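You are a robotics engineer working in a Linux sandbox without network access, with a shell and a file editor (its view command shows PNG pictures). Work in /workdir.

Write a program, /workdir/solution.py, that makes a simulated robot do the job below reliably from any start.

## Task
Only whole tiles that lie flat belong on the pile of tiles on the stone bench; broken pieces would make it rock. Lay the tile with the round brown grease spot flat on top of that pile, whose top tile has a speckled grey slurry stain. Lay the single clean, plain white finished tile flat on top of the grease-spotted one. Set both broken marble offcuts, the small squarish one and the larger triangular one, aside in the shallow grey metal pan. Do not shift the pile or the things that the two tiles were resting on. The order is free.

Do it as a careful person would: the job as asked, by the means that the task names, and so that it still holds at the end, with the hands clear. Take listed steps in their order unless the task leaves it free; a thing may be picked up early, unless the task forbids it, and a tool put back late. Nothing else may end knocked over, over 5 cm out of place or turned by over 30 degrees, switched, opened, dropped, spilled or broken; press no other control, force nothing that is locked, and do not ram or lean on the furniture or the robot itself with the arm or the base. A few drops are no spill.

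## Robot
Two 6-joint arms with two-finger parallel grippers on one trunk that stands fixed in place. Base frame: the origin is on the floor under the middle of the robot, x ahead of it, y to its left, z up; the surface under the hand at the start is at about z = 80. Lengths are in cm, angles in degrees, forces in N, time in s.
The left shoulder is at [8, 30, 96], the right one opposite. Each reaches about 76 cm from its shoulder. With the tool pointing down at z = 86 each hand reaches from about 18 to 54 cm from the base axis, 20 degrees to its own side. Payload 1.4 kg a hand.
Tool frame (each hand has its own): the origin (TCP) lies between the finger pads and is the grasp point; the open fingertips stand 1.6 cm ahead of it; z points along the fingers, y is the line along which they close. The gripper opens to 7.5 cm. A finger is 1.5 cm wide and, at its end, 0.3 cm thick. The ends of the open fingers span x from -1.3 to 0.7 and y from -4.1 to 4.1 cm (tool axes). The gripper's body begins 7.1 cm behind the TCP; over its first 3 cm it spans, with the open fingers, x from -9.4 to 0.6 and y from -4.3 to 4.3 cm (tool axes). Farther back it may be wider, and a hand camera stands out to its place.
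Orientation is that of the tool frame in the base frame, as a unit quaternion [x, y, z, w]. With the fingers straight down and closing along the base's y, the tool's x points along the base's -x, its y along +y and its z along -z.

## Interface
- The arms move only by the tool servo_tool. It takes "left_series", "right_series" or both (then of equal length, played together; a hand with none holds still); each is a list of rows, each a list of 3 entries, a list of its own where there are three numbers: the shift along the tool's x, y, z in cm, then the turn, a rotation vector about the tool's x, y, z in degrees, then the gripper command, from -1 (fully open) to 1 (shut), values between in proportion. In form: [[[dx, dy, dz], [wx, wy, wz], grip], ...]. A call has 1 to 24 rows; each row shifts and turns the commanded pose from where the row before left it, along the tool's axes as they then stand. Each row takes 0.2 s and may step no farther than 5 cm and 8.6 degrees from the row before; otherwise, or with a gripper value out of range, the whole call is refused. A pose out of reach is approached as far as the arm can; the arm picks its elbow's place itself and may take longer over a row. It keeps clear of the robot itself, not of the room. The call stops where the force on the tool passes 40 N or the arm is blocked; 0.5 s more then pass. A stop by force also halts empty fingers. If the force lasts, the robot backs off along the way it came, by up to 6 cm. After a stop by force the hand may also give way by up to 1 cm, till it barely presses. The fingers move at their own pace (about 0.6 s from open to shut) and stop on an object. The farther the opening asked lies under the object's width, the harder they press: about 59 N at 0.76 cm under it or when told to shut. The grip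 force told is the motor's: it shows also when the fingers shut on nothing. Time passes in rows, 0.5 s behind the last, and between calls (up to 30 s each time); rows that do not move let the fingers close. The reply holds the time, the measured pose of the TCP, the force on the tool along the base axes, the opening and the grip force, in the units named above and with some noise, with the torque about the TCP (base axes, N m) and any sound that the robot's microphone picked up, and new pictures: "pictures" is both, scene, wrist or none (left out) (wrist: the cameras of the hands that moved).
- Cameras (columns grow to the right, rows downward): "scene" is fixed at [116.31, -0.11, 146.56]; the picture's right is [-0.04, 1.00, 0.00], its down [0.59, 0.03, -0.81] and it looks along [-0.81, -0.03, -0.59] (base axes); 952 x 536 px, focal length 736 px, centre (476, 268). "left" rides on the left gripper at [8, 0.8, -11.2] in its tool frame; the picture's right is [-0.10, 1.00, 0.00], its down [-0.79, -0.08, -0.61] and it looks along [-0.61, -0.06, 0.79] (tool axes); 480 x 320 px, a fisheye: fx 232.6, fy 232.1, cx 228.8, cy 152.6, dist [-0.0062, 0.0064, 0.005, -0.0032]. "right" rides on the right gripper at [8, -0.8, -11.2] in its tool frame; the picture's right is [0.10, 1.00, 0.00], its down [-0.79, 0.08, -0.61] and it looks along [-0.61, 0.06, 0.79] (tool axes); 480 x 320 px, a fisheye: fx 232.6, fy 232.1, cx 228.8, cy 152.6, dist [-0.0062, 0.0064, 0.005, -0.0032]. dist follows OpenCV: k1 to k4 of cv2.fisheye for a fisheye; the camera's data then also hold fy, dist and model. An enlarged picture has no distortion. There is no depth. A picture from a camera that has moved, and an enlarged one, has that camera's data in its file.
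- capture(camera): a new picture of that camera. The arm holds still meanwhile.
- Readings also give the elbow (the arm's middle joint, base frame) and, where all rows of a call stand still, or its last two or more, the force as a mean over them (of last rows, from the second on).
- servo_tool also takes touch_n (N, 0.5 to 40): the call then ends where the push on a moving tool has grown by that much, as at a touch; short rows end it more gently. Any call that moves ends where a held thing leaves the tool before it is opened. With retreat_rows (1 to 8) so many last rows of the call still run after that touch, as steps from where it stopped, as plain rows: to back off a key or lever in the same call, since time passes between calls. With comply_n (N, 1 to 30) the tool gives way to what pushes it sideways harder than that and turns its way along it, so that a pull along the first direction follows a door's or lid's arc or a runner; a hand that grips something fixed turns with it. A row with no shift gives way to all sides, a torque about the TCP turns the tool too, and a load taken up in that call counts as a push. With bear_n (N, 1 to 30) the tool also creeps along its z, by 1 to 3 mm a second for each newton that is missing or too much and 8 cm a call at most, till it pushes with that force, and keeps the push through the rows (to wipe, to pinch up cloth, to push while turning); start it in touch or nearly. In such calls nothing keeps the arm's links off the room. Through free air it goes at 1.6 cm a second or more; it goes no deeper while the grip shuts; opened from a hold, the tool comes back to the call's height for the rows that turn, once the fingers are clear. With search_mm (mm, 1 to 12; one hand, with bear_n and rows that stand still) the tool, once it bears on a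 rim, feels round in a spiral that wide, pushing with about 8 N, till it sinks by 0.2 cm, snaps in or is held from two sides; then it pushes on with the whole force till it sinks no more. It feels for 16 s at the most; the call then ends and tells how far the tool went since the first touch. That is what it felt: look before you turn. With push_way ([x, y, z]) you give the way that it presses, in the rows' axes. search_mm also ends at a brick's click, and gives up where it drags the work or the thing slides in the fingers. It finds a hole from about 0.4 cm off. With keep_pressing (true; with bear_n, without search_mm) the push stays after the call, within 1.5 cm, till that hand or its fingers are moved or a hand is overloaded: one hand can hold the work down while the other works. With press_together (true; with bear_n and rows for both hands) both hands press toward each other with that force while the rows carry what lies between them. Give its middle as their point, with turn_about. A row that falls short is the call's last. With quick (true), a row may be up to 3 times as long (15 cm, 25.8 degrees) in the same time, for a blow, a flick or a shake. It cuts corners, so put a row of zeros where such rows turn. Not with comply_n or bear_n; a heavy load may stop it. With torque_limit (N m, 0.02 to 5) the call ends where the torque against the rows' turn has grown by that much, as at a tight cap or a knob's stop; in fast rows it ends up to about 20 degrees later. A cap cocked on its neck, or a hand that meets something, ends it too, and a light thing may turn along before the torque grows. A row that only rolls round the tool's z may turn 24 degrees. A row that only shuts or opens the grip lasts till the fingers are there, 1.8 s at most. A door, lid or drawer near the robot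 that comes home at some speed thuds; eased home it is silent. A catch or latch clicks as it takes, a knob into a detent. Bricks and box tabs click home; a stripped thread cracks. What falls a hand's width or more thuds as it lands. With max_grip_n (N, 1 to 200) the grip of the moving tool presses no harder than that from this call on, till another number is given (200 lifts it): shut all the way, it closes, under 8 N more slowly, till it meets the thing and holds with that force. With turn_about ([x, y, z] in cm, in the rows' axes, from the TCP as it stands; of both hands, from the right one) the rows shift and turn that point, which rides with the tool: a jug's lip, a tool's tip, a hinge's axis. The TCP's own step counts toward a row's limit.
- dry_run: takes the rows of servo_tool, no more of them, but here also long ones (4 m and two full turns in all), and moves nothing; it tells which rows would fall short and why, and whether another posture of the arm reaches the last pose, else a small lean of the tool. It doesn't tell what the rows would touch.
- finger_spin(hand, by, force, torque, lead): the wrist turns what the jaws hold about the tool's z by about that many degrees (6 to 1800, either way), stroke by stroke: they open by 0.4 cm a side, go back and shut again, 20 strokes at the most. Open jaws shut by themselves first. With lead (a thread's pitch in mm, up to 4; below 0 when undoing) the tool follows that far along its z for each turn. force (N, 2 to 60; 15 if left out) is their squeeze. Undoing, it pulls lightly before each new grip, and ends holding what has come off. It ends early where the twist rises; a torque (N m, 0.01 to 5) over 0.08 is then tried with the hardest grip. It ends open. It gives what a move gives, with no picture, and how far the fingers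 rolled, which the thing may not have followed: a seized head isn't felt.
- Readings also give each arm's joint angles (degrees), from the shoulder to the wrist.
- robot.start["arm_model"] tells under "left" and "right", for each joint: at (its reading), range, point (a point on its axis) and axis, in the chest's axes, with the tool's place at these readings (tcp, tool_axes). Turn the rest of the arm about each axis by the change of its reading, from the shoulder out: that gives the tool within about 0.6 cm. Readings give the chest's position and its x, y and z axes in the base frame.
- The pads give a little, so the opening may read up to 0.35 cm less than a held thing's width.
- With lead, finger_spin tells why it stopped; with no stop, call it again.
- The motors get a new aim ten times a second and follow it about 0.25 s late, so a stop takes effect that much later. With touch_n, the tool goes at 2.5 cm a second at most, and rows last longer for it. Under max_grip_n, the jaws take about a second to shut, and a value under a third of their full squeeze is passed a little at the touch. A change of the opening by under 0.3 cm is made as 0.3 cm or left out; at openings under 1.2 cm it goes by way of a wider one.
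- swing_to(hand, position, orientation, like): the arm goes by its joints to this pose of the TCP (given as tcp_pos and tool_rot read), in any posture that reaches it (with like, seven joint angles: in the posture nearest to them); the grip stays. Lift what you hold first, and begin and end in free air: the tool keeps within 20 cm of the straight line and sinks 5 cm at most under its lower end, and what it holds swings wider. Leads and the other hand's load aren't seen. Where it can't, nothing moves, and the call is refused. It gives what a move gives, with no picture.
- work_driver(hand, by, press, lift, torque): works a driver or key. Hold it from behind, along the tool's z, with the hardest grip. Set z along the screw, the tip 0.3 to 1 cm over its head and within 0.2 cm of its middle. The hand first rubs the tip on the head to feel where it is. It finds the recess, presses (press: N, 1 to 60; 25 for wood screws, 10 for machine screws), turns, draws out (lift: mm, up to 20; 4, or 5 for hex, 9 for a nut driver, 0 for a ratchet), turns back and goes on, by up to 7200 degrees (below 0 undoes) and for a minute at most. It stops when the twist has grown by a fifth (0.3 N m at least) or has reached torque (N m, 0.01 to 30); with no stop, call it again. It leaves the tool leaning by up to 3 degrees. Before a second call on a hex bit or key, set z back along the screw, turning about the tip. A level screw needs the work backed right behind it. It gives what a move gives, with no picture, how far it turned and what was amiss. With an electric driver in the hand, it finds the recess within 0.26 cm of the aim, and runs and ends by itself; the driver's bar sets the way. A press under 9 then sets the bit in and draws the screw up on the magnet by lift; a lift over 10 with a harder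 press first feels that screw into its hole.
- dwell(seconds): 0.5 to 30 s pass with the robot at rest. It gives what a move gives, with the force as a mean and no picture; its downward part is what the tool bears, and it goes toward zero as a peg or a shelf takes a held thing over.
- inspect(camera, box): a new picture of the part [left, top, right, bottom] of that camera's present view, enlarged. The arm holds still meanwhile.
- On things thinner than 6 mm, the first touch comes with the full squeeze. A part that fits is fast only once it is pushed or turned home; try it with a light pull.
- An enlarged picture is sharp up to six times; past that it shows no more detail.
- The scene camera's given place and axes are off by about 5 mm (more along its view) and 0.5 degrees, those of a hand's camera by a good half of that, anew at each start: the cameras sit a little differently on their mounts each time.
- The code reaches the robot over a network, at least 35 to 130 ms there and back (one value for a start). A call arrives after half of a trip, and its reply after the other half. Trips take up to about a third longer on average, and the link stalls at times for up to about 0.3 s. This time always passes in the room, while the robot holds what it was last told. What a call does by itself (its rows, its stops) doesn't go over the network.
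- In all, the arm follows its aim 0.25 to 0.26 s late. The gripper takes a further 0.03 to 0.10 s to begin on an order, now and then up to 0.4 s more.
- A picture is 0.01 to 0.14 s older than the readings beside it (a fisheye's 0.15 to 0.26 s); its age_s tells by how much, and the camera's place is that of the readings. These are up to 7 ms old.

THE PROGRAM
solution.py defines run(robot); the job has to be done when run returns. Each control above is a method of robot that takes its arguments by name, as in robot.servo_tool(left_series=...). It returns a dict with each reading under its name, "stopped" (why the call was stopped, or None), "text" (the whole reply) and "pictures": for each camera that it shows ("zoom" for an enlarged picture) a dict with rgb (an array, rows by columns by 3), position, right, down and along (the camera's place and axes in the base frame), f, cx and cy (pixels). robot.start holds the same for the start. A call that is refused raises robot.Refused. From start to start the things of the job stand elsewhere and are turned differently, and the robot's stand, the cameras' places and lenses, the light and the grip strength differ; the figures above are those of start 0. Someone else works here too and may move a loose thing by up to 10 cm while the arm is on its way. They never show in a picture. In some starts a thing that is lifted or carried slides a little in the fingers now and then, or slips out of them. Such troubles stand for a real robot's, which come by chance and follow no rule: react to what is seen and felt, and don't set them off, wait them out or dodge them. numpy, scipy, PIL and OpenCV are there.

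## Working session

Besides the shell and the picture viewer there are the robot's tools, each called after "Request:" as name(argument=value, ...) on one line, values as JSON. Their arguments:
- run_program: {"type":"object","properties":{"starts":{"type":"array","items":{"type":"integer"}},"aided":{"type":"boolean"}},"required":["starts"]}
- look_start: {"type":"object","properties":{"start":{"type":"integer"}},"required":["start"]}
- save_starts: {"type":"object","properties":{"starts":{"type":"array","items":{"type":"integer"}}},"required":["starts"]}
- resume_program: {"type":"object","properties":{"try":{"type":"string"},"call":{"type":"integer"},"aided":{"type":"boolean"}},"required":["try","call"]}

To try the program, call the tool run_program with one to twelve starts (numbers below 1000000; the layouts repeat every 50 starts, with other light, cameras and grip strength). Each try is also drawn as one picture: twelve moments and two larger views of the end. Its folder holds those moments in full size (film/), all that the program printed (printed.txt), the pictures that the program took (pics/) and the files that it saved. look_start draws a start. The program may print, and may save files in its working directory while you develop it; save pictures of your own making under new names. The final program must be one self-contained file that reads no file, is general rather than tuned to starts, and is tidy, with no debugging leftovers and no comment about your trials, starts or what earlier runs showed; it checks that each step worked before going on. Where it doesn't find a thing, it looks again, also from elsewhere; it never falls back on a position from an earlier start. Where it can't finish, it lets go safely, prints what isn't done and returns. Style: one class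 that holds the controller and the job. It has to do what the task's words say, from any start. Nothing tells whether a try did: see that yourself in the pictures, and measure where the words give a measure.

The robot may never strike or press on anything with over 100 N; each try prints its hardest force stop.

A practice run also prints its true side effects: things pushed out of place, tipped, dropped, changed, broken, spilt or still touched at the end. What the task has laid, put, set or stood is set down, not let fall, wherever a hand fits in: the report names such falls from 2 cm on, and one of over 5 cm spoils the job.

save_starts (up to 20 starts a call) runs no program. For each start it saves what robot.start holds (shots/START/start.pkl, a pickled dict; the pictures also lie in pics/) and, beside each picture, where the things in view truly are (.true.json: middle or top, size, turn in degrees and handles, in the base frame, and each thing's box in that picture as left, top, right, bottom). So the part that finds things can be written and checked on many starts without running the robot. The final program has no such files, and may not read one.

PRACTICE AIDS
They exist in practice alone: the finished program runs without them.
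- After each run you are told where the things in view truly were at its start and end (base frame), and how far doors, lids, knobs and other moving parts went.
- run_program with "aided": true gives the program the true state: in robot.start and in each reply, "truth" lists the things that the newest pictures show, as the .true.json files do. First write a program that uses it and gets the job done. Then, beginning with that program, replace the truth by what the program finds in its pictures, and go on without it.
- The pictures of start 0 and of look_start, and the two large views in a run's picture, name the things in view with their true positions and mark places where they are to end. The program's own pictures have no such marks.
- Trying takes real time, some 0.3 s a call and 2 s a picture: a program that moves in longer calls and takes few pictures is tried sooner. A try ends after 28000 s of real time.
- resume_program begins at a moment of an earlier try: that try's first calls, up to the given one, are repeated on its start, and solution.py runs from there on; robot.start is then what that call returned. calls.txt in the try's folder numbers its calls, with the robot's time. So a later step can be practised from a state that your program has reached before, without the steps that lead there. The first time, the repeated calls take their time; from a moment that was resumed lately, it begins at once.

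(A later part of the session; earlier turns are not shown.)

```bash
cd /workdir; cat src/00_head.py src/10_kin.py src/20_est.py
```

```text
"""Lay two whole tiles on the pile and set two offcuts aside in the pan.

The tiles are wider than the jaws, so each is pinched by its faces where it overhangs
its support, laid on the pile with the pinched end overhanging, and pushed flush.
The offcuts are picked up from above.

One Kalman filter holds the places of all things and the errors of the arms and cameras;
every picture updates it by matching the things' edges.  Lengths are in cm, angles in
degrees, and a pose is a 4 x 4 matrix in the base frame.
"""
from collections import Counter
from itertools import product
from types import SimpleNamespace as Record

import cv2
import numpy as np
from scipy.ndimage import gaussian_filter, gaussian_filter1d, map_coordinates, maximum_filter, maximum_filter1d
from scipy.spatial.transform import Rotation

HANDS = ("left", "right")
SIDES = {"left": 1, "right": -1}
JOINTS = [0, 1, 3, 4, 5, 6]
UP = np.array([0.0, 0.0, 1.0])
BENCH = 80.0
SLAB = 1.0
OPEN = 7.5
ROW = (4.9, 8.5)


def rectangle(length, width):
    return np.array([[1, 1], [-1, 1], [-1, -1], [1, -1]]) * [length / 2, width / 2]


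# Outlines run anticlockwise about a thing's origin, which is the middle of its top face.
TILE = rectangle(15.0, 12.0)
PAN = rectangle(16.7, 12.7)
PAN_HEIGHT, PAN_FLOOR, PAN_WALL = 2.2, 0.2, 0.4
RACK = rectangle(15.0, 16.4)
WHEEL = 5.0 * np.array([[np.cos(a), np.sin(a)] for a in np.arange(24) * np.pi / 12])
OFFCUTS = {
    "triangular offcut": np.array([[-4.68, -1.63], [5.22, -1.63], [-0.54, 3.26]]),
    "small offcut": np.array([[-1.71, -1.23], [1.96, -1.23], [1.47, 1.62], [-1.99, 0.78]]),
}
TILES = ("grease-spotted tile", "finished tile")
TILE_MASS, OFFCUT_MASS = 0.49, 0.05
TIPS = np.arange(0, 15.1, 2.5)
RUN_UP = 2.5
RAKE = 1.4
TRUNK = (rectangle(22.0, 90.0), 0.0, 93.0)
UNSURVEYED = (rectangle(60.0, 120.0) + [65, 0], BENCH, BENCH + 15)

# The part of the bench that is searched for loose things, and the places (with yaw and pitch)
# from which the left hand looks over it; the right hand's are their mirror images.
WITHIN_REACH = (20, 64, -54, 46)
TILE_REGION = (28, 84, -50, 56)
OUTLOOKS = [((44, 20, 28), -10, 62), ((37, 9, 23), -25, 79), ((34, 30, 21), 0, 85), ((30, 44, 22), 30, 75)]

# The score from which a match counts as that offcut; small outlines are more easily mimicked.
LIKENESS = {"triangular offcut": 0.68, "small offcut": 0.83}

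# The share of a thing's visible edges that must be found for it to count as seen.
FOUND = 0.55

# How often the job may be taken up anew, in all and for any one thing.
ATTEMPTS, PATIENCE = 30, 8

# A finger is a wedge-shaped plate.  By tool z: its far edge in x, and its thickness.
FINGER_Z = [-6.7, -4.9, -4.4, -3.6, -1.0, 1.6]
FINGER_X = [-9.4, -9.4, -7.0, -5.5, -3.0, -0.55]
FINGER_THICK = [2.3, 2.3, 2.0, 1.6, 0.7, 0.3]
FINGER_EDGE = 0.6
FINGER_TIP = 1.6

# Degrees that each joint's motor yields per N m, and by which friction holds the joint back.
SOFTNESS = np.array([0.72, 0.72, 0.72, 5.7, 5.7, 5.7])
FRICTION = np.array([0.15, 0.55, 0.35, 0.2, 0.2, 0.2])

# Standard deviations that the filter starts with.
ARM_DOUBT = [1.5] * 6 + [0.1, 0.15, 0.4, 0.5, 0.8] + [0.6] * 3 + [0.7] * 3 + [0.15] * 3
ARM_GIVE = [0.05, 0.05, 0.5, 0.7, 0.5]
DRIFT_DOUBT = [0.15] * 3 + [0.3] * 3
MOUNT_DOUBT = [0.25] * 3 + [0.3] * 3
SCENE_DOUBT = [0.7] * 3 + [0.5] * 3


# ------------------------------------------------------------------ geometry

def turn(vector):
    """Rotation matrices of rotation vectors."""
    vector = np.array(vector, float)
    matrix = Rotation.from_rotvec(vector.reshape(-1, 3), degrees=True).as_matrix()
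    return matrix.reshape(vector.shape + (3,))


def pose(position=(0, 0, 0), rotation=np.eye(3)):
    position, rotation = np.asarray(position, float), np.asarray(rotation)
    result = np.zeros(np.broadcast_shapes(position.shape[:-1], rotation.shape[:-2]) + (4, 4))
    result[..., :3, :3], result[..., :3, 3], result[..., 3, 3] = rotation, position, 1.0
    return result


def hand_pose(position, yaw, pitch, roll=0):
    """A tool that points to the yaw and dips by the pitch; unrolled, its jaws close sideways."""
    yaw, pitch, roll = (np.array(angle)[..., None] for angle in (yaw, pitch, roll))
    return pose(position, turn(yaw * UP) @ turn((90 + pitch) * [0, 1, 0]) @ turn(roll * UP))


def place(poses):
    return poses[..., :3, 3]


def axes(poses):
    return poses[..., :3, :3]


def heading(poses):
    return np.degrees(np.arctan2(poses[..., 1, 0], poses[..., 0, 0]))


def apply(poses, points):
    return points @ np.swapaxes(axes(poses), -1, -2) + place(poses)[..., None, :]


def shifted(poses, shift):
    return pose(place(poses) + shift, axes(poses))


def nudged(poses, step):
    """Poses shifted and turned about their own origins by six-vectors in base axes."""
    return pose(place(poses) + step[..., :3], turn(step[..., 3:]) @ axes(poses))


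def levelled(where):
    """A tile's pose laid level, with its x axis pointing away from the robot."""
    return pose(place(where), turn(((heading(where) + 90) % 180 - 90) * UP))


def tipped(where, pivot, angle):
    """A tile's pose with the near end raised about a line on its underside, at x = pivot."""
    hinge = pose([pivot, 0, -SLAB])
    return where @ hinge @ pose(rotation=turn([0, angle, 0])) @ np.linalg.inv(hinge)


def step_between(start, end):
    """The six-vector by which start must be nudged to become end."""
    rotation = axes(end) @ np.swapaxes(axes(start), -1, -2)
    vector = Rotation.from_matrix(rotation.reshape(-1, 3, 3)).as_rotvec(degrees=True)
    return np.concatenate([place(end) - place(start), vector.reshape(rotation.shape[:-1])], -1)


def lever(arm):
    """How a nudge of one pose moves another that rides on it at the given offset."""
    matrix = np.eye(6)
    matrix[:3, 3:] = np.radians(np.cross(np.eye(3), arm)).T
    return matrix


def norm(vectors):
    return np.linalg.norm(vectors, axis=-1)


def unit(vectors):
    return vectors / (norm(vectors)[..., None] + 1e-9)


def at_height(outline, z):
    return np.concatenate([outline, np.full(outline.shape[:-1] + (1,), float(z))], -1)


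def around(where, reach):
    """The square region about a pose, as its bounds in x and y."""
    x, y, _ = place(where)
    return x - reach, x + reach, y - reach, y + reach


def outward(outline):
    """Outward normals of an outline's sides."""
    sides = unit(np.roll(outline, -1, 0) - outline)
    return np.stack([sides[:, 1], -sides[:, 0]], -1)


def outside(outline, points):
    """How far points lie outside a convex outline; below zero inside."""
    normals = outward(outline)
    return (points[..., :2] @ normals.T - (normals * outline).sum(1)).max(-1)


def distance(solid, points):
    """Signed distance of points from an upright prism (outline, bottom, top)."""
    outline, bottom, top = solid
    beside = outside(outline, points)
    over = np.maximum(points[..., 2] - top, bottom - points[..., 2])
    return (np.hypot(np.maximum(beside, 0), np.maximum(over, 0))
            + np.minimum(np.maximum(beside, over), 0))


def pixels(picture, camera, points):
    """Where points show in a picture taken from the camera pose."""
    local = (points - place(camera)) @ axes(camera)
    if "dist" in picture:
        radius = norm(local[..., :2]) + 1e-9
        angle = np.arctan2(radius, local[..., 2])
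        bend = 1 + sum(k * angle ** (2 * i + 2) for i, k in enumerate(picture["dist"]))
        scale = np.where(angle < 1.08, angle * bend, 9.0) / radius
    else:
        scale = 1 / np.maximum(local[..., 2], 1e-3)
    focal = [picture["f"], picture.get("fy", picture["f"])]
    return local[..., :2] * scale[..., None] * focal + [picture["cx"] - 0.5, picture["cy"] - 0.5]


def in_frame(image, spots, border=3):
    return ((spots > border) & (spots < np.array(image.shape[1::-1]) - 1 - border)).all(-1)


def sample(image, spots):
    return map_coordinates(image, [spots[..., 1], spots[..., 0]], order=1, mode="nearest")


class Setback(Exception):
    """A step did not work out and has to be tried anew."""


class TileJob:
    """The controller of both arms and the job that they do."""

    def __init__(self, robot):
        self.robot = robot
        self.reply = robot.start
        self.random = np.random.default_rng(0)
        self.state, self.doubt = np.zeros(0), np.zeros((0, 0))
        self.scene_slot = self.new_slot(SCENE_DOUBT)
        self.scene = robot.start["pictures"]["scene"]
        self.arms = {hand: self.describe_arm(hand) for hand in HANDS}
        self.things = {}
        self.stains = {}
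        self.stacked = []
        self.setbacks = Counter()

    @property
    def top(self):
        """The name of the pile's uppermost tile that lies flush."""
        return ("pile", *self.stacked)[-1]

    # -------------------------------------------------------------- kinematics

    def describe_arm(self, hand):
        start = self.robot.start
        model = start["arm_model"][hand]
        chest = pose(start["chest position"], np.transpose(start["chest axes"]))
        arm = Record(
            at=np.array(model["at"])[JOINTS],
            limits=np.array(model["range"])[JOINTS],
            points=apply(chest, np.array(model["point"])[JOINTS]),
            axes=unit(np.array(model["axis"])[JOINTS] @ axes(chest).T),
            tool=chest @ pose(model["tcp"], Rotation.from_matrix(
                np.transpose(model["tool_axes"])).as_matrix()),
            slot=self.new_slot(ARM_DOUBT + DRIFT_DOUBT),
            mount_slot=self.new_slot(MOUNT_DOUBT),
            opening=OPEN, load=None, borne=0.0, lead=np.zeros(6), seen_at=self.reading(hand))
        self.state[arm.slot[6:11]] = ARM_GIVE
        reach = np.linalg.lstsq(np.c_[arm.axes[4], -arm.axes[5]],
                                arm.points[5] - arm.points[4], rcond=None)[0]
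        wrist = arm.points[4] + reach[0] * arm.axes[4]
        arm.wrist = (wrist - place(arm.tool)) @ axes(arm.tool)
        arm.links = norm(np.diff([*arm.points[1:4], wrist], axis=0))
        pointing = arm.tool[:3, 2]
        arm.signs = np.sign([arm.axes[0, 2], 1, 1, 1,
                             arm.axes[4] @ np.cross(pointing, arm.axes[1]),
                             arm.axes[5] @ pointing])
        arm.zero = arm.at - arm.signs * self.link_angles(arm, arm.tool)
        arm.mount = np.linalg.inv(self.reading(hand)) @ self.stated_camera(start["pictures"][hand])
        return arm

    @staticmethod
    def link_angles(arm, tools):
        """Closed-form angles between the links; not a number where out of reach."""
        wrist = place(tools) + axes(tools) @ arm.wrist - arm.points[0]
        swing = np.arctan2(wrist[..., 1], wrist[..., 0])
        ahead = np.stack([np.cos(swing), np.sin(swing), 0 * swing], -1)
        side = np.cross(UP, ahead)
        along_side = np.einsum("...i,...ij->...j", side, axes(tools))
        pitch = np.arctan2((tools[..., :3, 2] * ahead).sum(-1), tools[..., 2, 2])
        pitch = (pitch + np.pi / 2) % (2 * np.pi) - np.pi / 2
        upper, fore, last = arm.links
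        shoulder = arm.points[1] - arm.points[0]
        out = norm(wrist[..., :2]) - norm(shoulder[:2]) - last * np.sin(pitch)
        high = wrist[..., 2] - shoulder[2] - last * np.cos(pitch)
        cosine = (out ** 2 + high ** 2 - upper ** 2 - fore ** 2) / (2 * upper * fore)
        elbow = np.arccos(np.where(np.abs(cosine) < 1, cosine, np.nan))
        lift = np.arctan2(out, high) - np.arctan2(fore * np.sin(elbow), upper + fore * np.cos(elbow))
        return np.degrees(np.stack([
            swing, lift, elbow, pitch - lift - elbow,
            np.arcsin(np.clip(along_side[..., 2], -1, 1)),
            np.arctan2(along_side[..., 0], along_side[..., 1])], -1))

    def joints_for(self, hand, tools):
        arm = self.arms[hand]
        return arm.zero + arm.signs * self.link_angles(arm, tools)

    def forward(self, hand, joints):
        """Tool poses, and the joints' points and axes, at these joint angles."""
        arm = self.arms[hand]
        moved, points, directions = pose(np.zeros(joints.shape[:-1] + (3,))), [], []
        for i, (point, axis) in enumerate(zip(arm.points, arm.axes)):
            points.append(axes(moved) @ point + place(moved))
            directions.append(axes(moved) @ axis)
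            rotation = turn(axis * (joints[..., i:i + 1] - arm.at[i]))
            moved = moved @ pose(point - rotation @ point, rotation)
        return moved @ arm.tool, np.stack(points, -2), np.stack(directions, -2)

    def leeway(self, hand, tools, tiles=None):
        """Degrees that the joints have to spare when the hand is truly at these poses, also
        while they bear tiles at the given poses."""
        low, high = self.arms[hand].limits.T + [[0, 0, 28, 0, 12, 0], [0, 0, 0, 0, -12, 0]]
        readings = self.to_reading(hand, tools)
        aims = [self.joints_for(hand, readings)]
        if tiles is not None:
            aims.append(aims[0] - SOFTNESS * self.strains(hand, readings, (TILE_MASS, place(tiles)))[2])
        return np.nan_to_num(np.minimum(aims - low, high - aims).min((0, -1)), nan=-90)

    def stretch(self, hand, tools):
        """A cost for reaching far out, where the joints' friction and give tell most."""
        return 0.07 * np.maximum(norm((place(tools) - self.arms[hand].points[0])[..., :2]) - 52, 0) ** 2

    # -------------------------------------------------------------- readings and their errors

    def reading(self, hand):
        rotation = Rotation.from_quat(self.reply[hand + "_tool_rot"]).as_matrix()
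        return pose(self.reply[hand + "_tcp_pos"], rotation)

    def width(self, hand):
        return self.reply[hand + "_width"]

    def strains(self, hand, tools, burden=None):
        """How a degree at each joint nudges the tool, and the joints' torques in N m from the
        arm's own weight and from its load or a supposed burden (mass, centre)."""
        arm = self.arms[hand]
        joints = self.joints_for(hand, tools)
        _, points, directions = self.forward(hand, np.where(np.isnan(joints), arm.at, joints))
        swings = np.radians(np.cross(directions, place(tools)[..., None, :] - points))

        def torques(link, mass, centre):
            moments = np.cross(centre[..., None, :] - points, -0.0981 * mass * UP)
            return (moments * directions).sum(-1) * (np.arange(6) <= link)

        own = (torques(1, 1.5, points[..., 1:3, :].mean(-2)) + torques(2, 1.0, points[..., 2:4, :].mean(-2))
               + torques(3, 0.9, place(tools @ pose(arm.wrist)))
               + torques(5, 0.7, place(tools @ pose([-4.4, 0, -8.5]))))
        if burden is None and arm.load:
            burden = arm.borne * arm.load.mass, place(tools @ arm.load.pose)
        load = torques(5, *burden) if burden else 0 * own
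        return np.concatenate([swings, directions], -1), own, load

    def error_basis(self, hand, tools):
        """How each of an arm's error terms nudges the tool: joint offsets, give under weight,
        the place of the arm's foot, the place of the TCP and a slow drift."""
< truncated lines 357-396 >
...= 0, 0
        self.doubt[thing.slot, thing.slot] = np.square(deviations)

    def loosen(self, thing, deviations):
        """Allow that a thing has moved a little; a held one turns about the TCP."""
        gain = (lever(place(thing.pose)) if thing.holder else np.eye(6)) * deviations
        self.doubt[np.ix_(thing.slot, thing.slot)] += gain @ gain.T

    def add_thing(self, name, kind, outline, height, where, deviations, mass=0.0):
        slot = self.things[name].slot if name in self.things else self.new_slot(deviations)
        thing = Record(name=name, kind=kind, outline=outline, height=height, pose=where,
                       slot=slot, mass=mass, holder=None)
        self.things[name] = thing
        self.set_doubt(thing, deviations)
        return thing

    def where(self, thing):
        return thing.pose if thing.holder is None else self.tool(thing.holder) @ thing.pose

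    def age_drift(self, hand):
        """The farther an arm has moved, the less is known of its drift."""
        arm, now = self.arms[hand], self.reading(hand)
        step = step_between(arm.seen_at, now)
        keep = np.exp(-(norm(step[:3]) + 0.3 * norm(step[3:]) + 0.5) / 25)
        drift = arm.slot[-6:]
        self.state[drift] *= keep
        self.doubt[drift] *= keep
        self.doubt[:, drift] *= keep
        self.doubt[drift, drift] += (1 - keep ** 2) * np.square(DRIFT_DOUBT)
        arm.seen_at = now

    def hand_gain(self, hand, point):
        """How the filter's state nudges a pose that rides on the hand at this point."""
        gain = np.zeros((6, len(self.state)))
        reading = self.reading(hand)
        gain[:, self.arms[hand].slot] = lever(point - place(reading)) @ self.error_basis(hand, reading)
        return gain

    def thing_gain(self, thing):
        if thing.holder is None:
            gain, frame = np.zeros((6, len(self.state))), np.eye(3)
        else:
            gain = self.hand_gain(thing.holder, place(self.where(thing)))
            frame = axes(self.tool(thing.holder))
        gain[:, thing.slot] = np.kron(np.eye(2), frame)
        return gain

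    @staticmethod
    def stated_camera(picture):
        frame = np.transpose([picture["right"], picture["down"], picture["along"]])
        return pose(picture["position"], Rotation.from_matrix(frame).as_matrix())

    def camera(self, source):
        """Where a camera truly is."""
        if source == "scene":
            return nudged(self.stated_camera(self.scene), self.state[self.scene_slot])
        arm = self.arms[source]
        return self.tool(source) @ nudged(arm.mount, self.state[arm.mount_slot])

    def camera_gain(self, source):
        if source == "scene":
            gain = np.zeros((6, len(self.state)))
            gain[:, self.scene_slot] = np.eye(6)
        else:
            gain = self.hand_gain(source, place(self.camera(source)))
            gain[:, self.arms[source].mount_slot] = np.kron(np.eye(2), axes(self.tool(source)))
        return gain

    def correct(self, change):
        """Add a change to the state; the things' shares go straight into their poses."""
        self.state = self.state + change
        for thing in self.things.values():
            thing.pose = nudged(thing.pose, self.state[thing.slot])
            self.state[thing.slot] = 0

    # -------------------------------------------------------------- matching edges

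    def view(self, source, picture):
        """A picture as channels in which the edges of each kind of thing have about unit contrast."""
        rgb = cv2.GaussianBlur(picture["rgb"].astype(np.float32), (0, 0), 0.6)
        grey = rgb.mean(2)
        tint = np.median(rgb[..., 2]) / np.median(rgb[..., 0])
        wood = (tint * rgb[..., 0] - rgb[..., 2]) / (grey + 25)
        channels = {"marble": grey / 35, "offcut": np.log(grey + 10) / 0.35, "pan": np.log(grey + 10) / 0.12,
                    "rack": np.minimum(wood, 0.35) / 0.1, "wheel": -grey / 14}
        return self.refresh(Record(source=source, picture=picture, reply=self.reply,
                                   rgb=rgb, grey=grey, channels=channels))

    def refresh(self, view):
        """Note in a view where its camera and the arms now are."""
        view.camera = self.camera(view.source)
        view.arms = {hand: self.arm_balls(hand, self.tool(hand), self.width(hand)) for hand in HANDS}
        return view

    def edges(self, thing, eye):
        """The edges of a thing that show from the eye, as start, end and a direction that
        points to the edge's outer side, in the thing's own axes."""
        top, foot = at_height(thing.outline, 0), at_height(thing.outline, -thing.height)
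        normals = at_height(outward(thing.outline), 0)
        facing = ((eye - top) * normals).sum(1) > 0
        found = []
        for i, normal in enumerate(normals):
            j = (i + 1) % len(top)
            if thing.kind != "wheel" and eye[2] > 0.5 and not (thing.kind == "rack" and facing[i]):
                found.append((top[i], top[j], normal))
            if facing[i] and thing.height <= SLAB:
                found.append((foot[i], foot[j], -UP))
                if eye[2] <= 0.5:
                    found.append((top[i], top[j], UP))
            if facing[i] != facing[j] and thing.kind in ("rack", "wheel"):
                found.append((top[j], foot[j] + 1.2 * UP, normals[j if facing[i] else i]))
        return found

    def edge_points(self, view, thing):
        """Points along a thing's edges that nothing hides, each with its edge's directions."""
        where = self.where(thing)
        rows = []
        for start, end, out in self.edges(thing, place(np.linalg.inv(where) @ view.camera)):
            count = int(np.clip(norm(end - start) * 2, 8, 20))
            rows += [(start + share * (end - start), unit(end - start), out)
                     for share in np.linspace(0.08, 0.92, count)]
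        rows = np.array(rows).reshape(-1, 3, 3)
        return rows[self.visible(view, apply(where, rows[:, 0]), thing)]

    def visible(self, view, points, own=None):
        """Which points lie in the picture with no arm and no other thing in front of them."""
        eye = place(view.camera)
        rays, reach = unit(eye - points), norm(eye - points)
        path = points[:, None] + np.geomspace(0.5, 24, 22)[:, None] * rays[:, None]
        within = np.geomspace(0.5, 24, 22) < reach[:, None]
        result = ~in_frame(view.grey, pixels(view.picture, view.camera, points))
        for thing in self.things.values():
            if thing is not own and thing.kind != "pan":
                result |= ((distance(self.prism(thing), path) < 0.02) & within).any(1)
        for hand, (centres, radii) in view.arms.items():
            offsets = centres - eye
            radii = np.where(norm(offsets) < radii + 5, 0, radii + (0.55 if hand == view.source else 1.2))
            depth = -rays @ offsets.T
            miss = np.square(offsets).sum(1) - np.square(depth)
            result |= ((miss < radii ** 2) & (depth > 0) & (depth < reach[:, None])).any(1)
        return ~result

    def edge_profiles(self, view, camera, poses, seen, offsets):
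        """For each edge point: the contrast at pixel offsets across the edge, and how
        nudges of the camera and of the things move the point across it."""
        profiles, slopes, scales = [], [], []
        for k, (where, (thing, rows)) in enumerate(zip(poses, seen)):
            points = apply(where, rows[:, 0])
            spots = pixels(view.picture, camera, points)
            motion = np.stack([pixels(view.picture, camera, points + 0.01 * axis) - spots
                               for axis in np.eye(3)], 1) / 0.01
            along, out = (np.einsum("ni,nij->nj", rows[:, i] @ axes(where).T, motion) for i in (1, 2))
            across = unit(along[:, ::-1] * [1, -1])
            across *= np.sign((across * out).sum(1))[:, None]
            push = np.einsum("nij,nj->ni", motion, across)
            slope = np.zeros((len(points), 6 + 6 * len(seen)))
            slope[:, :6] = -np.c_[push, np.radians(np.cross(points - place(camera), push))]
            slope[:, 6 + 6 * k:12 + 6 * k] = np.c_[push, np.radians(np.cross(points - place(where), push))]
            line = spots[:, None] + offsets[:, None] * across[:, None]
            image = view.channels[thing.kind]
            inner = sample(image, line - across[:, None])
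            profile = inner - sample(image, line + across[:, None])
            if thing.kind in ("marble", "offcut"):
                white = np.clip(inner - 2.6, 0, 1)
                profile = np.where(rows[:, 2, 2:] == 0, profile * white, np.abs(profile))
            profiles.append(profile * in_frame(image, line, 1))
            slopes.append(slope)
            scales.append(norm(push))
        return np.concatenate(profiles), np.concatenate(slopes), np.concatenate(scales)

    def best_guess(self, merit, offsets, slopes):
        """Anneal over the filter's uncertainty for the nudges that put most points on edges."""
        _, strength, directions = np.linalg.svd(slopes, full_matrices=False)
        directions = directions[strength > 0.3 * np.sqrt(len(slopes))]
        if not len(directions):
            return np.zeros(slopes.shape[1])
        slopes = slopes @ directions.T
        pitch = offsets[1] - offsets[0]
        crowd = self.random.normal(0, 1.2, (3000, len(directions)))
        crowd[0] = 0
        rows = np.arange(len(slopes))
        for blur in np.geomspace(max(offsets[-1] / 10, 1.0), 0.7, 7):
            soft = gaussian_filter1d(maximum_filter1d(merit, int(blur / pitch) | 1, axis=1),
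                                     blur / pitch, axis=1, mode="constant")
            soft[:, [0, -1]] = 0
            index = np.clip((crowd @ slopes.T - offsets[0]) / pitch + 0.5, 0, len(offsets) - 1).astype(int)
            score = soft[rows, index].sum(1) / 4 - np.square(crowd).sum(1) / 2
            best = crowd[np.argsort(-score)[:60]]
            spread = np.linalg.inv(np.eye(len(directions)) + slopes.T @ slopes / (len(rows) * blur ** 2))
            jumps = self.random.multivariate_normal(np.zeros(len(spread)), spread * 0.4, 1500)
            pairs = best[self.random.integers(60, size=(3, 1500))]
            crowd = np.r_[best, pairs[0] + 0.5 * (pairs[1] - pairs[2]) * (np.arange(1500) % 2)[:, None] + jumps]
        return best[0] @ directions

    def match(self, view, things):
        """Fit the things' edges to a picture.  Gives the fit and, by name, the share of each
        thing's visible edges that was found."""
        camera = view.camera
        seen = [(thing, self.edge_points(view, thing)) for thing in things]
        seen = [(thing, rows) for thing, rows in seen if len(rows) >= 8]
        if not seen:
            return None, {}
        poses = [self.where(thing) for thing, _ in seen]
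        gain = np.concatenate([self.camera_gain(view.source)] + [self.thing_gain(t) for t, _ in seen])
        root = np.linalg.cholesky(gain @ self.doubt @ gain.T + 1e-6 * np.eye(len(gain)))

        def profiles_at(guess, offsets):
            steps = (root @ guess).reshape(-1, 6)
            profiles, slopes, scales = self.edge_profiles(
                view, nudged(camera, steps[0]), nudged(np.array(poses), steps[1:]), seen, offsets)
            return profiles, slopes @ root, scales

        guess = np.zeros(len(gain))
        reach = np.clip(3.5 * norm(profiles_at(guess, np.zeros(1))[1]).max(), 5, 90)
        offsets = np.arange(-reach, reach, 0.5)
        profiles, slopes, _ = profiles_at(guess, offsets)
        worth = np.concatenate([np.where(rows[:, 2, 2] < 0, 0.4, 1.0) for _, rows in seen])
        guess = self.best_guess(worth[:, None] * np.tanh(np.maximum(profiles - 0.1, 0)), offsets, slopes)
        slack = np.concatenate([np.full(len(rows), 0.12 if thing.kind in ("rack", "wheel") else 0.03)
                                for thing, rows in seen])
        for window in (5.0, 3.5, 2.5, 2.0, 2.0):
            offsets = np.arange(-window, window + 0.01, 0.125)
            profiles, slopes, scales = profiles_at(guess, offsets)
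            peaks = (profiles[:, 1:-1] >= profiles[:, :-2]) & (profiles[:, 1:-1] > profiles[:, 2:])
            merit = peaks * np.tanh(profiles[:, 1:-1]) * np.exp(-np.square(offsets[1:-1] / window))
            index = merit.argmax(1)
            miss = offsets[index + 1]
            found = (merit.max(1) > 0) & (profiles[np.arange(len(miss)), index + 1] > 0.3)
            noise = np.hypot(0.35, slack * scales)
            change = np.zeros(len(guess))
            for _ in range(4):
                rest = miss - slopes @ change
                weight = found / (1 + np.square(rest / (noise * window / 1.5))) / (8 * noise ** 2)
                information = np.eye(len(guess)) + (slopes.T * weight) @ slopes
                change = np.linalg.solve(information, (slopes.T * weight) @ miss - guess)
            guess = guess + change
        found &= np.abs(miss - slopes @ change) < np.maximum(2 * noise, 1.0)
        shares = {}
        for (thing, rows), hits in zip(seen, np.split(found, np.cumsum([len(r) for _, r in seen]))):
            level = rows[:, 2, 2] == 0
            shares[thing.name] = max(hits.mean(), hits[level].mean() if level.sum() >= 12 else 0)
        return Record(gain=gain, root=root, guess=guess, information=information), shares

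    def observe(self, view, things, need=FOUND):
        """Update the filter with those of the things that the picture shows where they are
        expected.  Gives, by name, the share of edges found; hidden things are left out."""
        if view.source != "scene":
            self.age_drift(view.source)
        self.refresh(view)
        result, things = {}, list(things)
        while things:
            fit, shares = self.match(view, things)
            result.update(shares)
            if not shares:
                break
            worst = min(shares, key=shares.get)
            if shares[worst] >= need:
                link = self.doubt @ np.linalg.solve(fit.root, fit.gain).T
                self.doubt -= link @ (np.eye(len(fit.guess)) - np.linalg.inv(fit.information)) @ link.T
                self.correct(link @ fit.guess)
                self.refresh(view)
                break
            things = [thing for thing in things if thing.name != worst]
        return result

    def take_in(self, view):
        """Observe all that a picture shows: the tiles together, then each other thing by itself."""
        covered = ("pile", *self.stacked)[:-1]
        things = [thing for name, thing in self.things.items() if name != "pan" and name not in covered]
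        tiles = [thing for thing in things if thing.name in ("pile", *TILES) and thing.holder is None]
        shares = self.observe(view, tiles)
        for thing in things:
            if thing.name not in ("pile", *TILES) or thing.holder:
                shares.update(self.observe(view, [thing]))
        return shares
```

```bash
cd /workdir; sed -n 105,141p src/10_kin.py; sed -n 1,16p src/20_est.py; cat src/30_find.py src/40_space.py
```

```text
               + torques(5, 0.7, place(tools @ pose([-4.4, 0, -8.5]))))
        if burden is None and arm.load:
            burden = arm.borne * arm.load.mass, place(tools @ arm.load.pose)
        load = torques(5, *burden) if burden else 0 * own
        return np.concatenate([swings, directions], -1), own, load

    def error_basis(self, hand, tools):
        """How each of an arm's error terms nudges the tool: joint offsets, give under weight,
        the place of the arm's foot, the place of the TCP and a slow drift."""
        swings, own, load = self.strains(hand, tools)
        eye = np.broadcast_to(np.eye(3), axes(tools).shape)
        shifts, turns = np.concatenate([eye, 0 * eye], -1), np.concatenate([0 * eye, eye], -1)
        span = place(tools)[..., None, :] - self.arms[hand].points[0]
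        foot = np.concatenate([np.radians(np.cross(eye, span)), eye], -1)
        tip = np.concatenate([np.swapaxes(axes(tools), -1, -2), 0 * eye], -1)
        give = (swings * (own + load)[..., None])[..., 1:, :]
        return np.swapaxes(np.concatenate([swings, give, shifts, foot, tip, shifts, turns], -2), -1, -2)

    def to_command(self, hand, tools, leads=0):
        """Where to aim so that the soft joints bring a loaded hand to these readings, with the
        joints' aims running ahead by the leads."""
        swings, _, load = self.strains(hand, tools)
        return nudged(tools, (swings * (leads - load * SOFTNESS)[..., None]).sum(-2))

    def to_true(self, hand, tools):
        return nudged(tools, self.error_basis(hand, tools) @ self.state[self.arms[hand].slot])

    def to_reading(self, hand, tools, rounds=1):
        guess = tools
        for _ in range(rounds):
            guess = nudged(tools, -self.error_basis(hand, guess) @ self.state[self.arms[hand].slot])
        return guess

    def tool(self, hand):
        """Where the hand truly is."""
        return self.to_true(hand, self.reading(hand))

    # -------------------------------------------------------------- the filter

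    def new_slot(self, deviations):
        slot = len(self.state) + np.arange(len(deviations))
        self.state = np.pad(self.state, (0, len(slot)))
        self.doubt = np.pad(self.doubt, (0, len(slot)))
        self.doubt[slot, slot] = np.square(deviations)
        return slot

    def set_doubt(self, thing, deviations):
        """Forget how well a thing's pose was known."""
        self.doubt[thing.slot], self.doubt[:, thing.slot] = 0, 0
        self.doubt[thing.slot, thing.slot] = np.square(deviations)

    def loosen(self, thing, deviations):
        """Allow that a thing has moved a little; a held one turns about the TCP."""
    # -------------------------------------------------------------- finding things

    def from_above(self, view, kind, z, region, cell):
        """A channel redrawn as a map of the plane at height z, with rows along y: the map,
        the cells' places, and which cells the camera sees."""
        grid = np.stack(np.meshgrid(np.arange(*region[:2], cell), np.arange(*region[2:], cell)), -1)
        spots = pixels(view.picture, view.camera, at_height(grid, z)).astype(np.float32)
        flat = cv2.remap(view.channels[kind], spots[..., 0], spots[..., 1], cv2.INTER_LINEAR,
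                         borderMode=cv2.BORDER_REPLICATE)
        coarse = at_height(grid[::3, ::3], z)
        shown = self.visible(view, coarse.reshape(-1, 3)).reshape(coarse.shape[:2])
        return flat, grid, shown.repeat(3, 0).repeat(3, 1)[:len(grid), :grid.shape[1]]

    def score_map(self, view, kind, outline, z, region, cell, yaws, unseen=0.15):
        """How well an outline at height z fits at each cell: the score, its yaw and the cell's
        place.  It scores by its weakest sides, so that a blotch or a corner does not pass."""
        flat, grid, shown = self.from_above(view, kind, z, region, cell)
        flat = cv2.GaussianBlur(flat, (0, 0), 0.7)
        pad = int(norm(outline).max() / cell) + 3
        rows, columns = flat.shape

        def moved(image, step):
            matrix = np.float32([[1, 0, -step[0]], [0, 1, -step[1]]])
            return cv2.warpAffine(image, matrix, (columns, rows), borderMode=cv2.BORDER_REPLICATE)

        def along(padded, spots):
            corners = np.round(spots / cell).astype(int) + pad
            return sum(padded[j:j + rows, i:i + columns] for i, j in corners) / len(corners)

        cover = np.pad(shown.astype(np.float32), pad)
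        best, best_yaw = np.zeros(flat.shape, np.float32), np.zeros(flat.shape)
        for yaw in yaws:
            corners = outline @ turn(yaw * UP)[:2, :2].T
            score = np.ones(flat.shape, np.float32)
            for start, end, normal in zip(corners, np.roll(corners, -1, 0), outward(corners)):
                if kind == "pan":
                    inner, outer = moved(flat, -1.2 / cell * normal), moved(flat, 1.2 / cell * normal)
                    contrast = np.tanh((inner + outer) / 2 - np.abs(inner - outer) / 4 - flat)
                else:
                    inner, outer = moved(flat, -1.5 * normal), moved(flat, 1.5 * normal)
                    contrast = np.tanh(inner - outer) * np.clip(inner - 2.6, 0, 1)
                spots = start + np.linspace(0.12, 0.88, 14 if kind == "pan" else 8)[:, None] * (end - start)
                side = along(np.pad(contrast * shown, pad), spots) + unseen * (1 - along(cover, spots))
                score *= np.maximum(side, 0.01)
            best_yaw[score > best] = yaw
            best = np.maximum(best, score)
        return best ** (1 / len(outline)), best_yaw, at_height(grid, z)

    def search(self, views, *arguments, **options):
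        """The best place for an outline in any of the views, as (score, pose)."""
        found = []
        for view in views:
            scores, yaws, places = self.score_map(view, *arguments, **options)
            index = np.unravel_index(scores.argmax(), scores.shape)
            found.append((scores[index], pose(places[index], turn(yaws[index] * UP))))
        return max(found, key=lambda fit: fit[0])

    def tile_faces(self, views, heights):
        """The three places on which the views agree best that a tile's top face lies there."""
        total, strongest, yaws = 0.0, 0.0, 0.0
        for view in views:
            scores, yaw, places = map(np.array, zip(*(self.score_map(
                view, "marble", TILE, z, TILE_REGION, 0.4, range(0, 180, 6)) for z in heights)))
            total = total + gaussian_filter(maximum_filter(scores ** 2, (2, 7, 7)), (0.6, 2.5, 2.5), mode="nearest")
            yaws, strongest = np.where(scores > strongest, yaw, yaws), np.maximum(scores, strongest)
        found = []
        for _ in range(3):
            index = np.unravel_index(total.argmax(), total.shape)
            offsets = places - places[index]
            yaw = yaws.ravel()[(strongest * (norm(offsets) < 2.5)).argmax()]
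            found.append(pose(places[index], turn(yaw * UP)))
            total[norm(offsets[..., :2]) < 11] = 0
        return found

    def stain(self, views, face):
        """How much darker in blue a face's middle is than its border, by the sharpest views."""
        grid = np.array(list(product(np.linspace(-6.3, 6.3, 43), np.linspace(-4.8, 4.8, 33))))
        points, total, weights = apply(face.pose, at_height(grid, 0)), 0.0, 1e-9
        for view in views:
            shown = self.visible(view, points, face)
            middle, border = shown[norm(grid) < 3], shown[norm(grid) > 5]
            if middle.mean() > 0.8 and border.mean() > 0.3:
                spots = pixels(view.picture, view.camera, points)
                blue = sample(view.rgb[..., 2], spots)
                weight = np.linalg.eigvalsh(np.cov(spots.T))[0]
                total += weight * (1 - np.percentile(blue[norm(grid) < 3][middle], 10)
                                   / np.median(blue[norm(grid) > 5][border]))
                weights += weight
        return total / weights

    def recognise(self, views, tile):
        """Whether the face that shows in a tile's place is its own, and not the one beneath."""
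        stain = self.stain(views, tile)
        return min(self.stains, key=lambda name: abs(self.stains[name] - stain)) == tile.name

    def rack_under(self, views, face):
        """How well a wooden rack under the face explains the views, and where it stands."""
        (x, y, top), cell = place(face.pose) - SLAB * UP, 0.4
        wood = other = 0
        for view, z in product(views, (top - 0.8, BENCH + 0.8)):
            flat, grid, shown = self.from_above(view, "rack", z, around(face.pose, 20), cell)
            wood, other = wood + (shown & (flat > 1)), other + (shown & (flat <= 1))
        evidence = np.clip((wood - 2.0 * other) / (wood + other + 1), -1, 1).astype(np.float32)
        found = []
        for yaw in heading(levelled(face.pose)) + np.array([0, -6, 6, -12, 12]):
            kernel = outside(RACK, (grid - [x, y])[22:-21, 22:-21] @ turn(yaw * UP)[:2, :2]) < 0
            score = cv2.filter2D(evidence, -1, (kernel / kernel.sum()).astype(np.float32))
            score[norm(grid - [x, y]) > 9] = -1
            index = np.unravel_index(score.argmax(), score.shape)
            found.append((score[index], pose([*grid[index], top], turn(yaw * UP))))
        return max(found, key=lambda fit: fit[0])

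    def fit_faces(self, views, need):
        """Add the three tile faces, and go through the views again with the readings of their
        time to place the faces exactly.  False, and all is undone, unless they are borne out."""
        present, before, shares = self.reply, (self.state, self.doubt), {}
        for number, where in enumerate(self.tile_faces(views, np.arange(BENCH + 1, BENCH + 19, 1.5))):
            self.add_thing(number, "marble", TILE, SLAB, where, [1.2, 1.2, 1.4, 0.05, 0.05, 4], TILE_MASS)
        for view, face in product(views, self.things.values()):
            self.reply = view.reply
            shares.setdefault(face.name, []).extend(self.observe(view, [face]).values())
        self.reply = present
        if all(seen and np.median(seen) > need for seen in shares.values()):
            return True
        self.things, (self.state, self.doubt) = {}, before
        return False

    def name_tiles(self, views):
        """Tell the three faces apart by their stains and by what they lie on, and add the supports."""
        faces = list(self.things.values())
        stains = {face.name: self.stain(views, face) for face in faces}
        racks = {face.name: self.rack_under(views, face) for face in faces}
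        clean, *stained = sorted(faces, key=lambda face: stains[face.name])
        pile, spotted = sorted(stained, key=lambda face: stains[face.name] + max(racks[face.name][0], 0) / 2)
        self.things = {}
        self.stains = {name: stains[face.name] for name, face in zip(("pile", *TILES), (pile, spotted, clean))}
        for face, name in ((spotted, TILES[0]), (clean, TILES[1])):
            (score, rack), top = racks[face.name], place(face.pose)[2] - SLAB
            if score > 0.1:
                self.add_thing(name + " support", "rack", RACK, top - BENCH, rack, [1.1, 1.1, 0.1, 0.05, 0.05, 4])
            else:
                self.add_thing(name + " support", "wheel", WHEEL, top - BENCH, shifted(face.pose, -SLAB * UP),
                               [0.9, 0.9, 0.05, 0.05, 0.05, 0.05])
            face.name, self.things[name] = name, face
        pile.name, pile.height, self.things["pile"] = "pile", place(pile.pose)[2] - BENCH, pile

    def find_pan(self, views):
        """Search the views for the pan.  True if it was found."""
        score, where = self.search(views, "pan", PAN, BENCH + PAN_HEIGHT / 2, WITHIN_REACH, 0.25, range(0, 180, 3))
        if score > 0.55:
            self.add_thing("pan", "pan", PAN, PAN_HEIGHT, shifted(where, PAN_HEIGHT / 2 * UP), [0.4] * 6)
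        return score > 0.55

    def confirm_pan(self, view):
        """Whether a close view, which may show only a part of the pan, bears its place out."""
        pan = self.things["pan"]
        score, where = self.search([view], "pan", PAN, BENCH + PAN_HEIGHT / 2, around(pan.pose, 13), 0.2,
                                   heading(pan.pose) + np.arange(-6, 7, 1.5), unseen=0.5)
        where = shifted(where, PAN_HEIGHT / 2 * UP)
        if score > 0.62 and norm(place(where) - place(pan.pose)) < 2:
            pan.pose = where
            return True
        return False

    def find_offcut(self, name, views):
        """Search the views for an offcut, if need be also upside down.  True if it was found."""
        self.things.pop(name, None)
        fits = []
        for outline in (OFFCUTS[name], OFFCUTS[name][::-1] * [-1, 1]):
            if not fits or fits[0][0] < 0.9:
                score, where = self.search(views, "marble", outline, BENCH + SLAB, WITHIN_REACH, 0.2, range(0, 360, 6))
                fits.append((score - 0.04 * len(fits), where, outline))
        score, where, outline = max(fits, key=lambda fit: fit[0])
        if score > LIKENESS[name]:
            self.add_thing(name, "offcut", outline, SLAB, where, [0.9, 0.9, 0.1, 0.05, 0.05, 5], OFFCUT_MASS)
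        return name in self.things

    def find_tile(self, name, views):
        """Search for a tile on its support, on the bench and on the pile.  True if it was found."""
        self.things.pop(name, None)
        for base in (self.things[name + " support"], None, self.things[self.top]):
            z, region = (place(base.pose)[2], around(base.pose, 18)) if base else (BENCH, TILE_REGION)
            score, where = self.search(views, "marble", TILE, z + SLAB, region, 0.4, range(0, 180, 4))
            if score > 0.75 and (base is None or outside(self.prism(base)[0], place(where)) < 0):
                self.add_thing(name, "marble", TILE, SLAB, where, [0.8, 0.8, 0.3, 1, 1, 4], TILE_MASS)
                return True
        return False

    def sweep(self, higher=0):
        """Views of the bench from several places of each empty hand, and then from the scene
        camera with those hands out of the way.  After a setback the places vary a little."""
        empty = [hand for hand in HANDS if self.arms[hand].load is None]
        for hand, ((x, y, z), yaw, pitch) in product(empty, OUTLOOKS):
            x, y = (x, y) + self.random.uniform(-3, 3, 2) * any(self.setbacks.values())
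            outlook = hand_pose([x, y * SIDES[hand], BENCH + z + higher], yaw * SIDES[hand], pitch - 2.5 * higher)
            self.make_room_for(hand)
            if self.clearance(hand, outlook, OPEN) > 1 and self.leeway(hand, outlook) > 0:
                self.travel(hand, outlook)
                yield self.capture(hand)
        for hand in empty:
            self.rest(hand)
        yield self.capture("scene")

    def survey(self):
        """Find the pile, the two tiles and what they rest on, the pan and the offcuts."""
        self.things, views = {}, []
        for hand in HANDS:
            tool = self.tool(hand)
            self.reach(hand, shifted(tool, [-2, 0, BENCH + 20 - place(tool)[2]]), pace=3)
        for higher, need in ((0, 0.75), (6, FOUND)):
            views += self.sweep(higher)
            if self.fit_faces(views, need):
                break
        else:
            raise Setback("the pile and the two tiles were not all found")
        zooms = [(self.zoom_view(face), face) for face in self.things.values()]
        self.name_tiles(views + [view for view, face in zooms if view and self.observe(view, [face])])
        self.find_pan(views)
        for name in OFFCUTS:
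            self.find_offcut(name, views)
        self.watch([self.things[name + " support"] for name in TILES])

    def review(self):
        """Look everything over, and search for what is not where it was."""
        loose = {**dict.fromkeys(OFFCUTS, self.find_offcut), **dict.fromkeys(TILES, self.find_tile)}
        for name in loose.keys() & self.things.keys():
            self.loosen(self.things[name], [0.3, 0.3, 0, 0, 0, 2])
        for higher in (0, 6):
            views, votes = [], dict.fromkeys(loose, 0)
            for view in self.sweep(higher):
                views.append(view)
                for name, share in self.take_in(view).items():
                    votes[name] = votes.get(name, 0) + (1 if share >= FOUND else -0.6)
            found = [self.find_pan(views)]
            found += [votes[name] > 0 or name in self.stacked or find(name, views) for name, find in loose.items()]
            if all(found):
                break
        if self.stacked:
            top = self.things[self.stacked.pop()]
            if self.is_flush(top, 1.5) and (top.name == TILES[0] or votes[top.name] > 0 and self.recognise(views, top)):
                self.stacked.append(top.name)

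    # -------------------------------------------------------------- free space

    def prism(self, thing):
        where = self.where(thing)
        top = place(where)[2]
        return apply(where, at_height(thing.outline, 0))[:, :2], top - thing.height, top

    @staticmethod
    def rim(slab):
        """Points along the lower edges of a tile or offcut, in its own axes."""
        sides = np.roll(slab.outline, 1, 0) - slab.outline
        return at_height(np.concatenate([slab.outline + share * sides for share in np.arange(6) / 6]), -SLAB)

    @staticmethod
    def finger_points(opening):
        points = []
        for z in [*np.arange(FINGER_TIP, -5, -0.65), FINGER_Z[0]]:
            spread = np.linspace(FINGER_EDGE, np.interp(z, FINGER_Z, FINGER_X), 3 + int(FINGER_TIP - z))
            depth = opening / 2 + np.array([0, np.interp(z, FINGER_Z, FINGER_THICK)])
            points += [[x, side * y, z] for x, y, side in product(spread, depth, (-1, 1))]
        return np.array(points)

    def arm_balls(self, hand, tools, opening):
        """The arm as balls (centres, radii); the fingers come first, as bare points."""
        fingers = self.finger_points(opening)
        rail = list(product(np.linspace(-8.4, -0.4, 5), np.linspace(-3.2, 3.2, 5), [-8.0]))
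        barrel = [[-4.4, 0, z] for z in (-11, -14, -17, -20)]
        stalk = [[x, 0, -11.4] for x in (0, 2, 4, 6)] + [place(self.arms[hand].mount)]
        local = np.concatenate([fingers, rail, barrel, [[-8.2, 0, -10]], stalk])
        radii = [0.0] * len(fingers) + [1.3] * len(rail) + [3.3] * 4 + [2.0] + [0.8] * 4 + [1.9]
        joints = self.joints_for(hand, tools)
        _, points, _ = self.forward(hand, np.where(np.isnan(joints), self.arms[hand].at, joints))
        shares = np.linspace(0, 0.8, 5)[:, None]
        links = [points[..., i:i + 1, :] * (1 - shares) + points[..., i + 1:i + 2, :] * shares for i in (1, 2)]
        centres = np.concatenate([apply(tools, local), links[0][..., 2:, :], links[1], points[..., 3:5, :]], -2)
        return centres, np.array(radii + [4.5] * 8 + [4.0] * 2)

    def solids(self, skip):
        """Prisms for the robot's trunk and for the things that stand on the bench."""
        found = [TRUNK] if "pile" in self.things else [TRUNK, UNSURVEYED]
        for thing in self.things.values():
            if thing.holder is not None or thing.name in skip:
                continue
            outline, bottom, top = self.prism(thing)
            middle = outline.mean(0)
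            if thing.kind == "pan":
                outer, inner = (middle + scale * (outline - middle) for scale in (1.03, 0.92))
                found += [(np.array([outer[i - 1], outer[i], inner[i], inner[i - 1]]), bottom, top)
                          for i in range(4)]
            else:
                found.append((outline, bottom, top))
            if thing.kind == "rack":
                found.append((middle + 1.08 * (outline - middle), bottom, bottom + 2))
        return found

    def clearance(self, hand, tools, opening, skip=(), load=None):
        """How far the arm and its load stay from everything but the things to skip, with the
        hand at these poses and the other one, if empty, at rest.  The fingers are allowed
        closer than the rest of the arm."""
        centres, radii = self.arm_balls(hand, tools, opening)
        bulky = radii > 0
        if load is not None:
            rim = self.rim(load)
            centres = np.concatenate([centres, apply(tools @ load.pose, rim)], -2)
            radii, bulky = np.pad(radii, (0, len(rim))), np.pad(bulky, (0, len(rim)))
        gaps = centres[..., 2] - BENCH + 1.5 * ~bulky
        for solid in self.solids(skip):
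            gaps = np.minimum(gaps, distance(solid, centres))
        other = HANDS[1 - HANDS.index(hand)]
        balls, sizes = self.arm_balls(other, self.tool(other) if self.arms[other].load else self.rest_pose(other), OPEN)
        apart = norm(centres[..., bulky, None, :] - balls[sizes > 1.5]) - sizes[sizes > 1.5] - 6
        gaps[..., bulky] = np.minimum(gaps[..., bulky], apart.min(-1))
        return (gaps - radii - 0.4 * bulky).min(-1)
```

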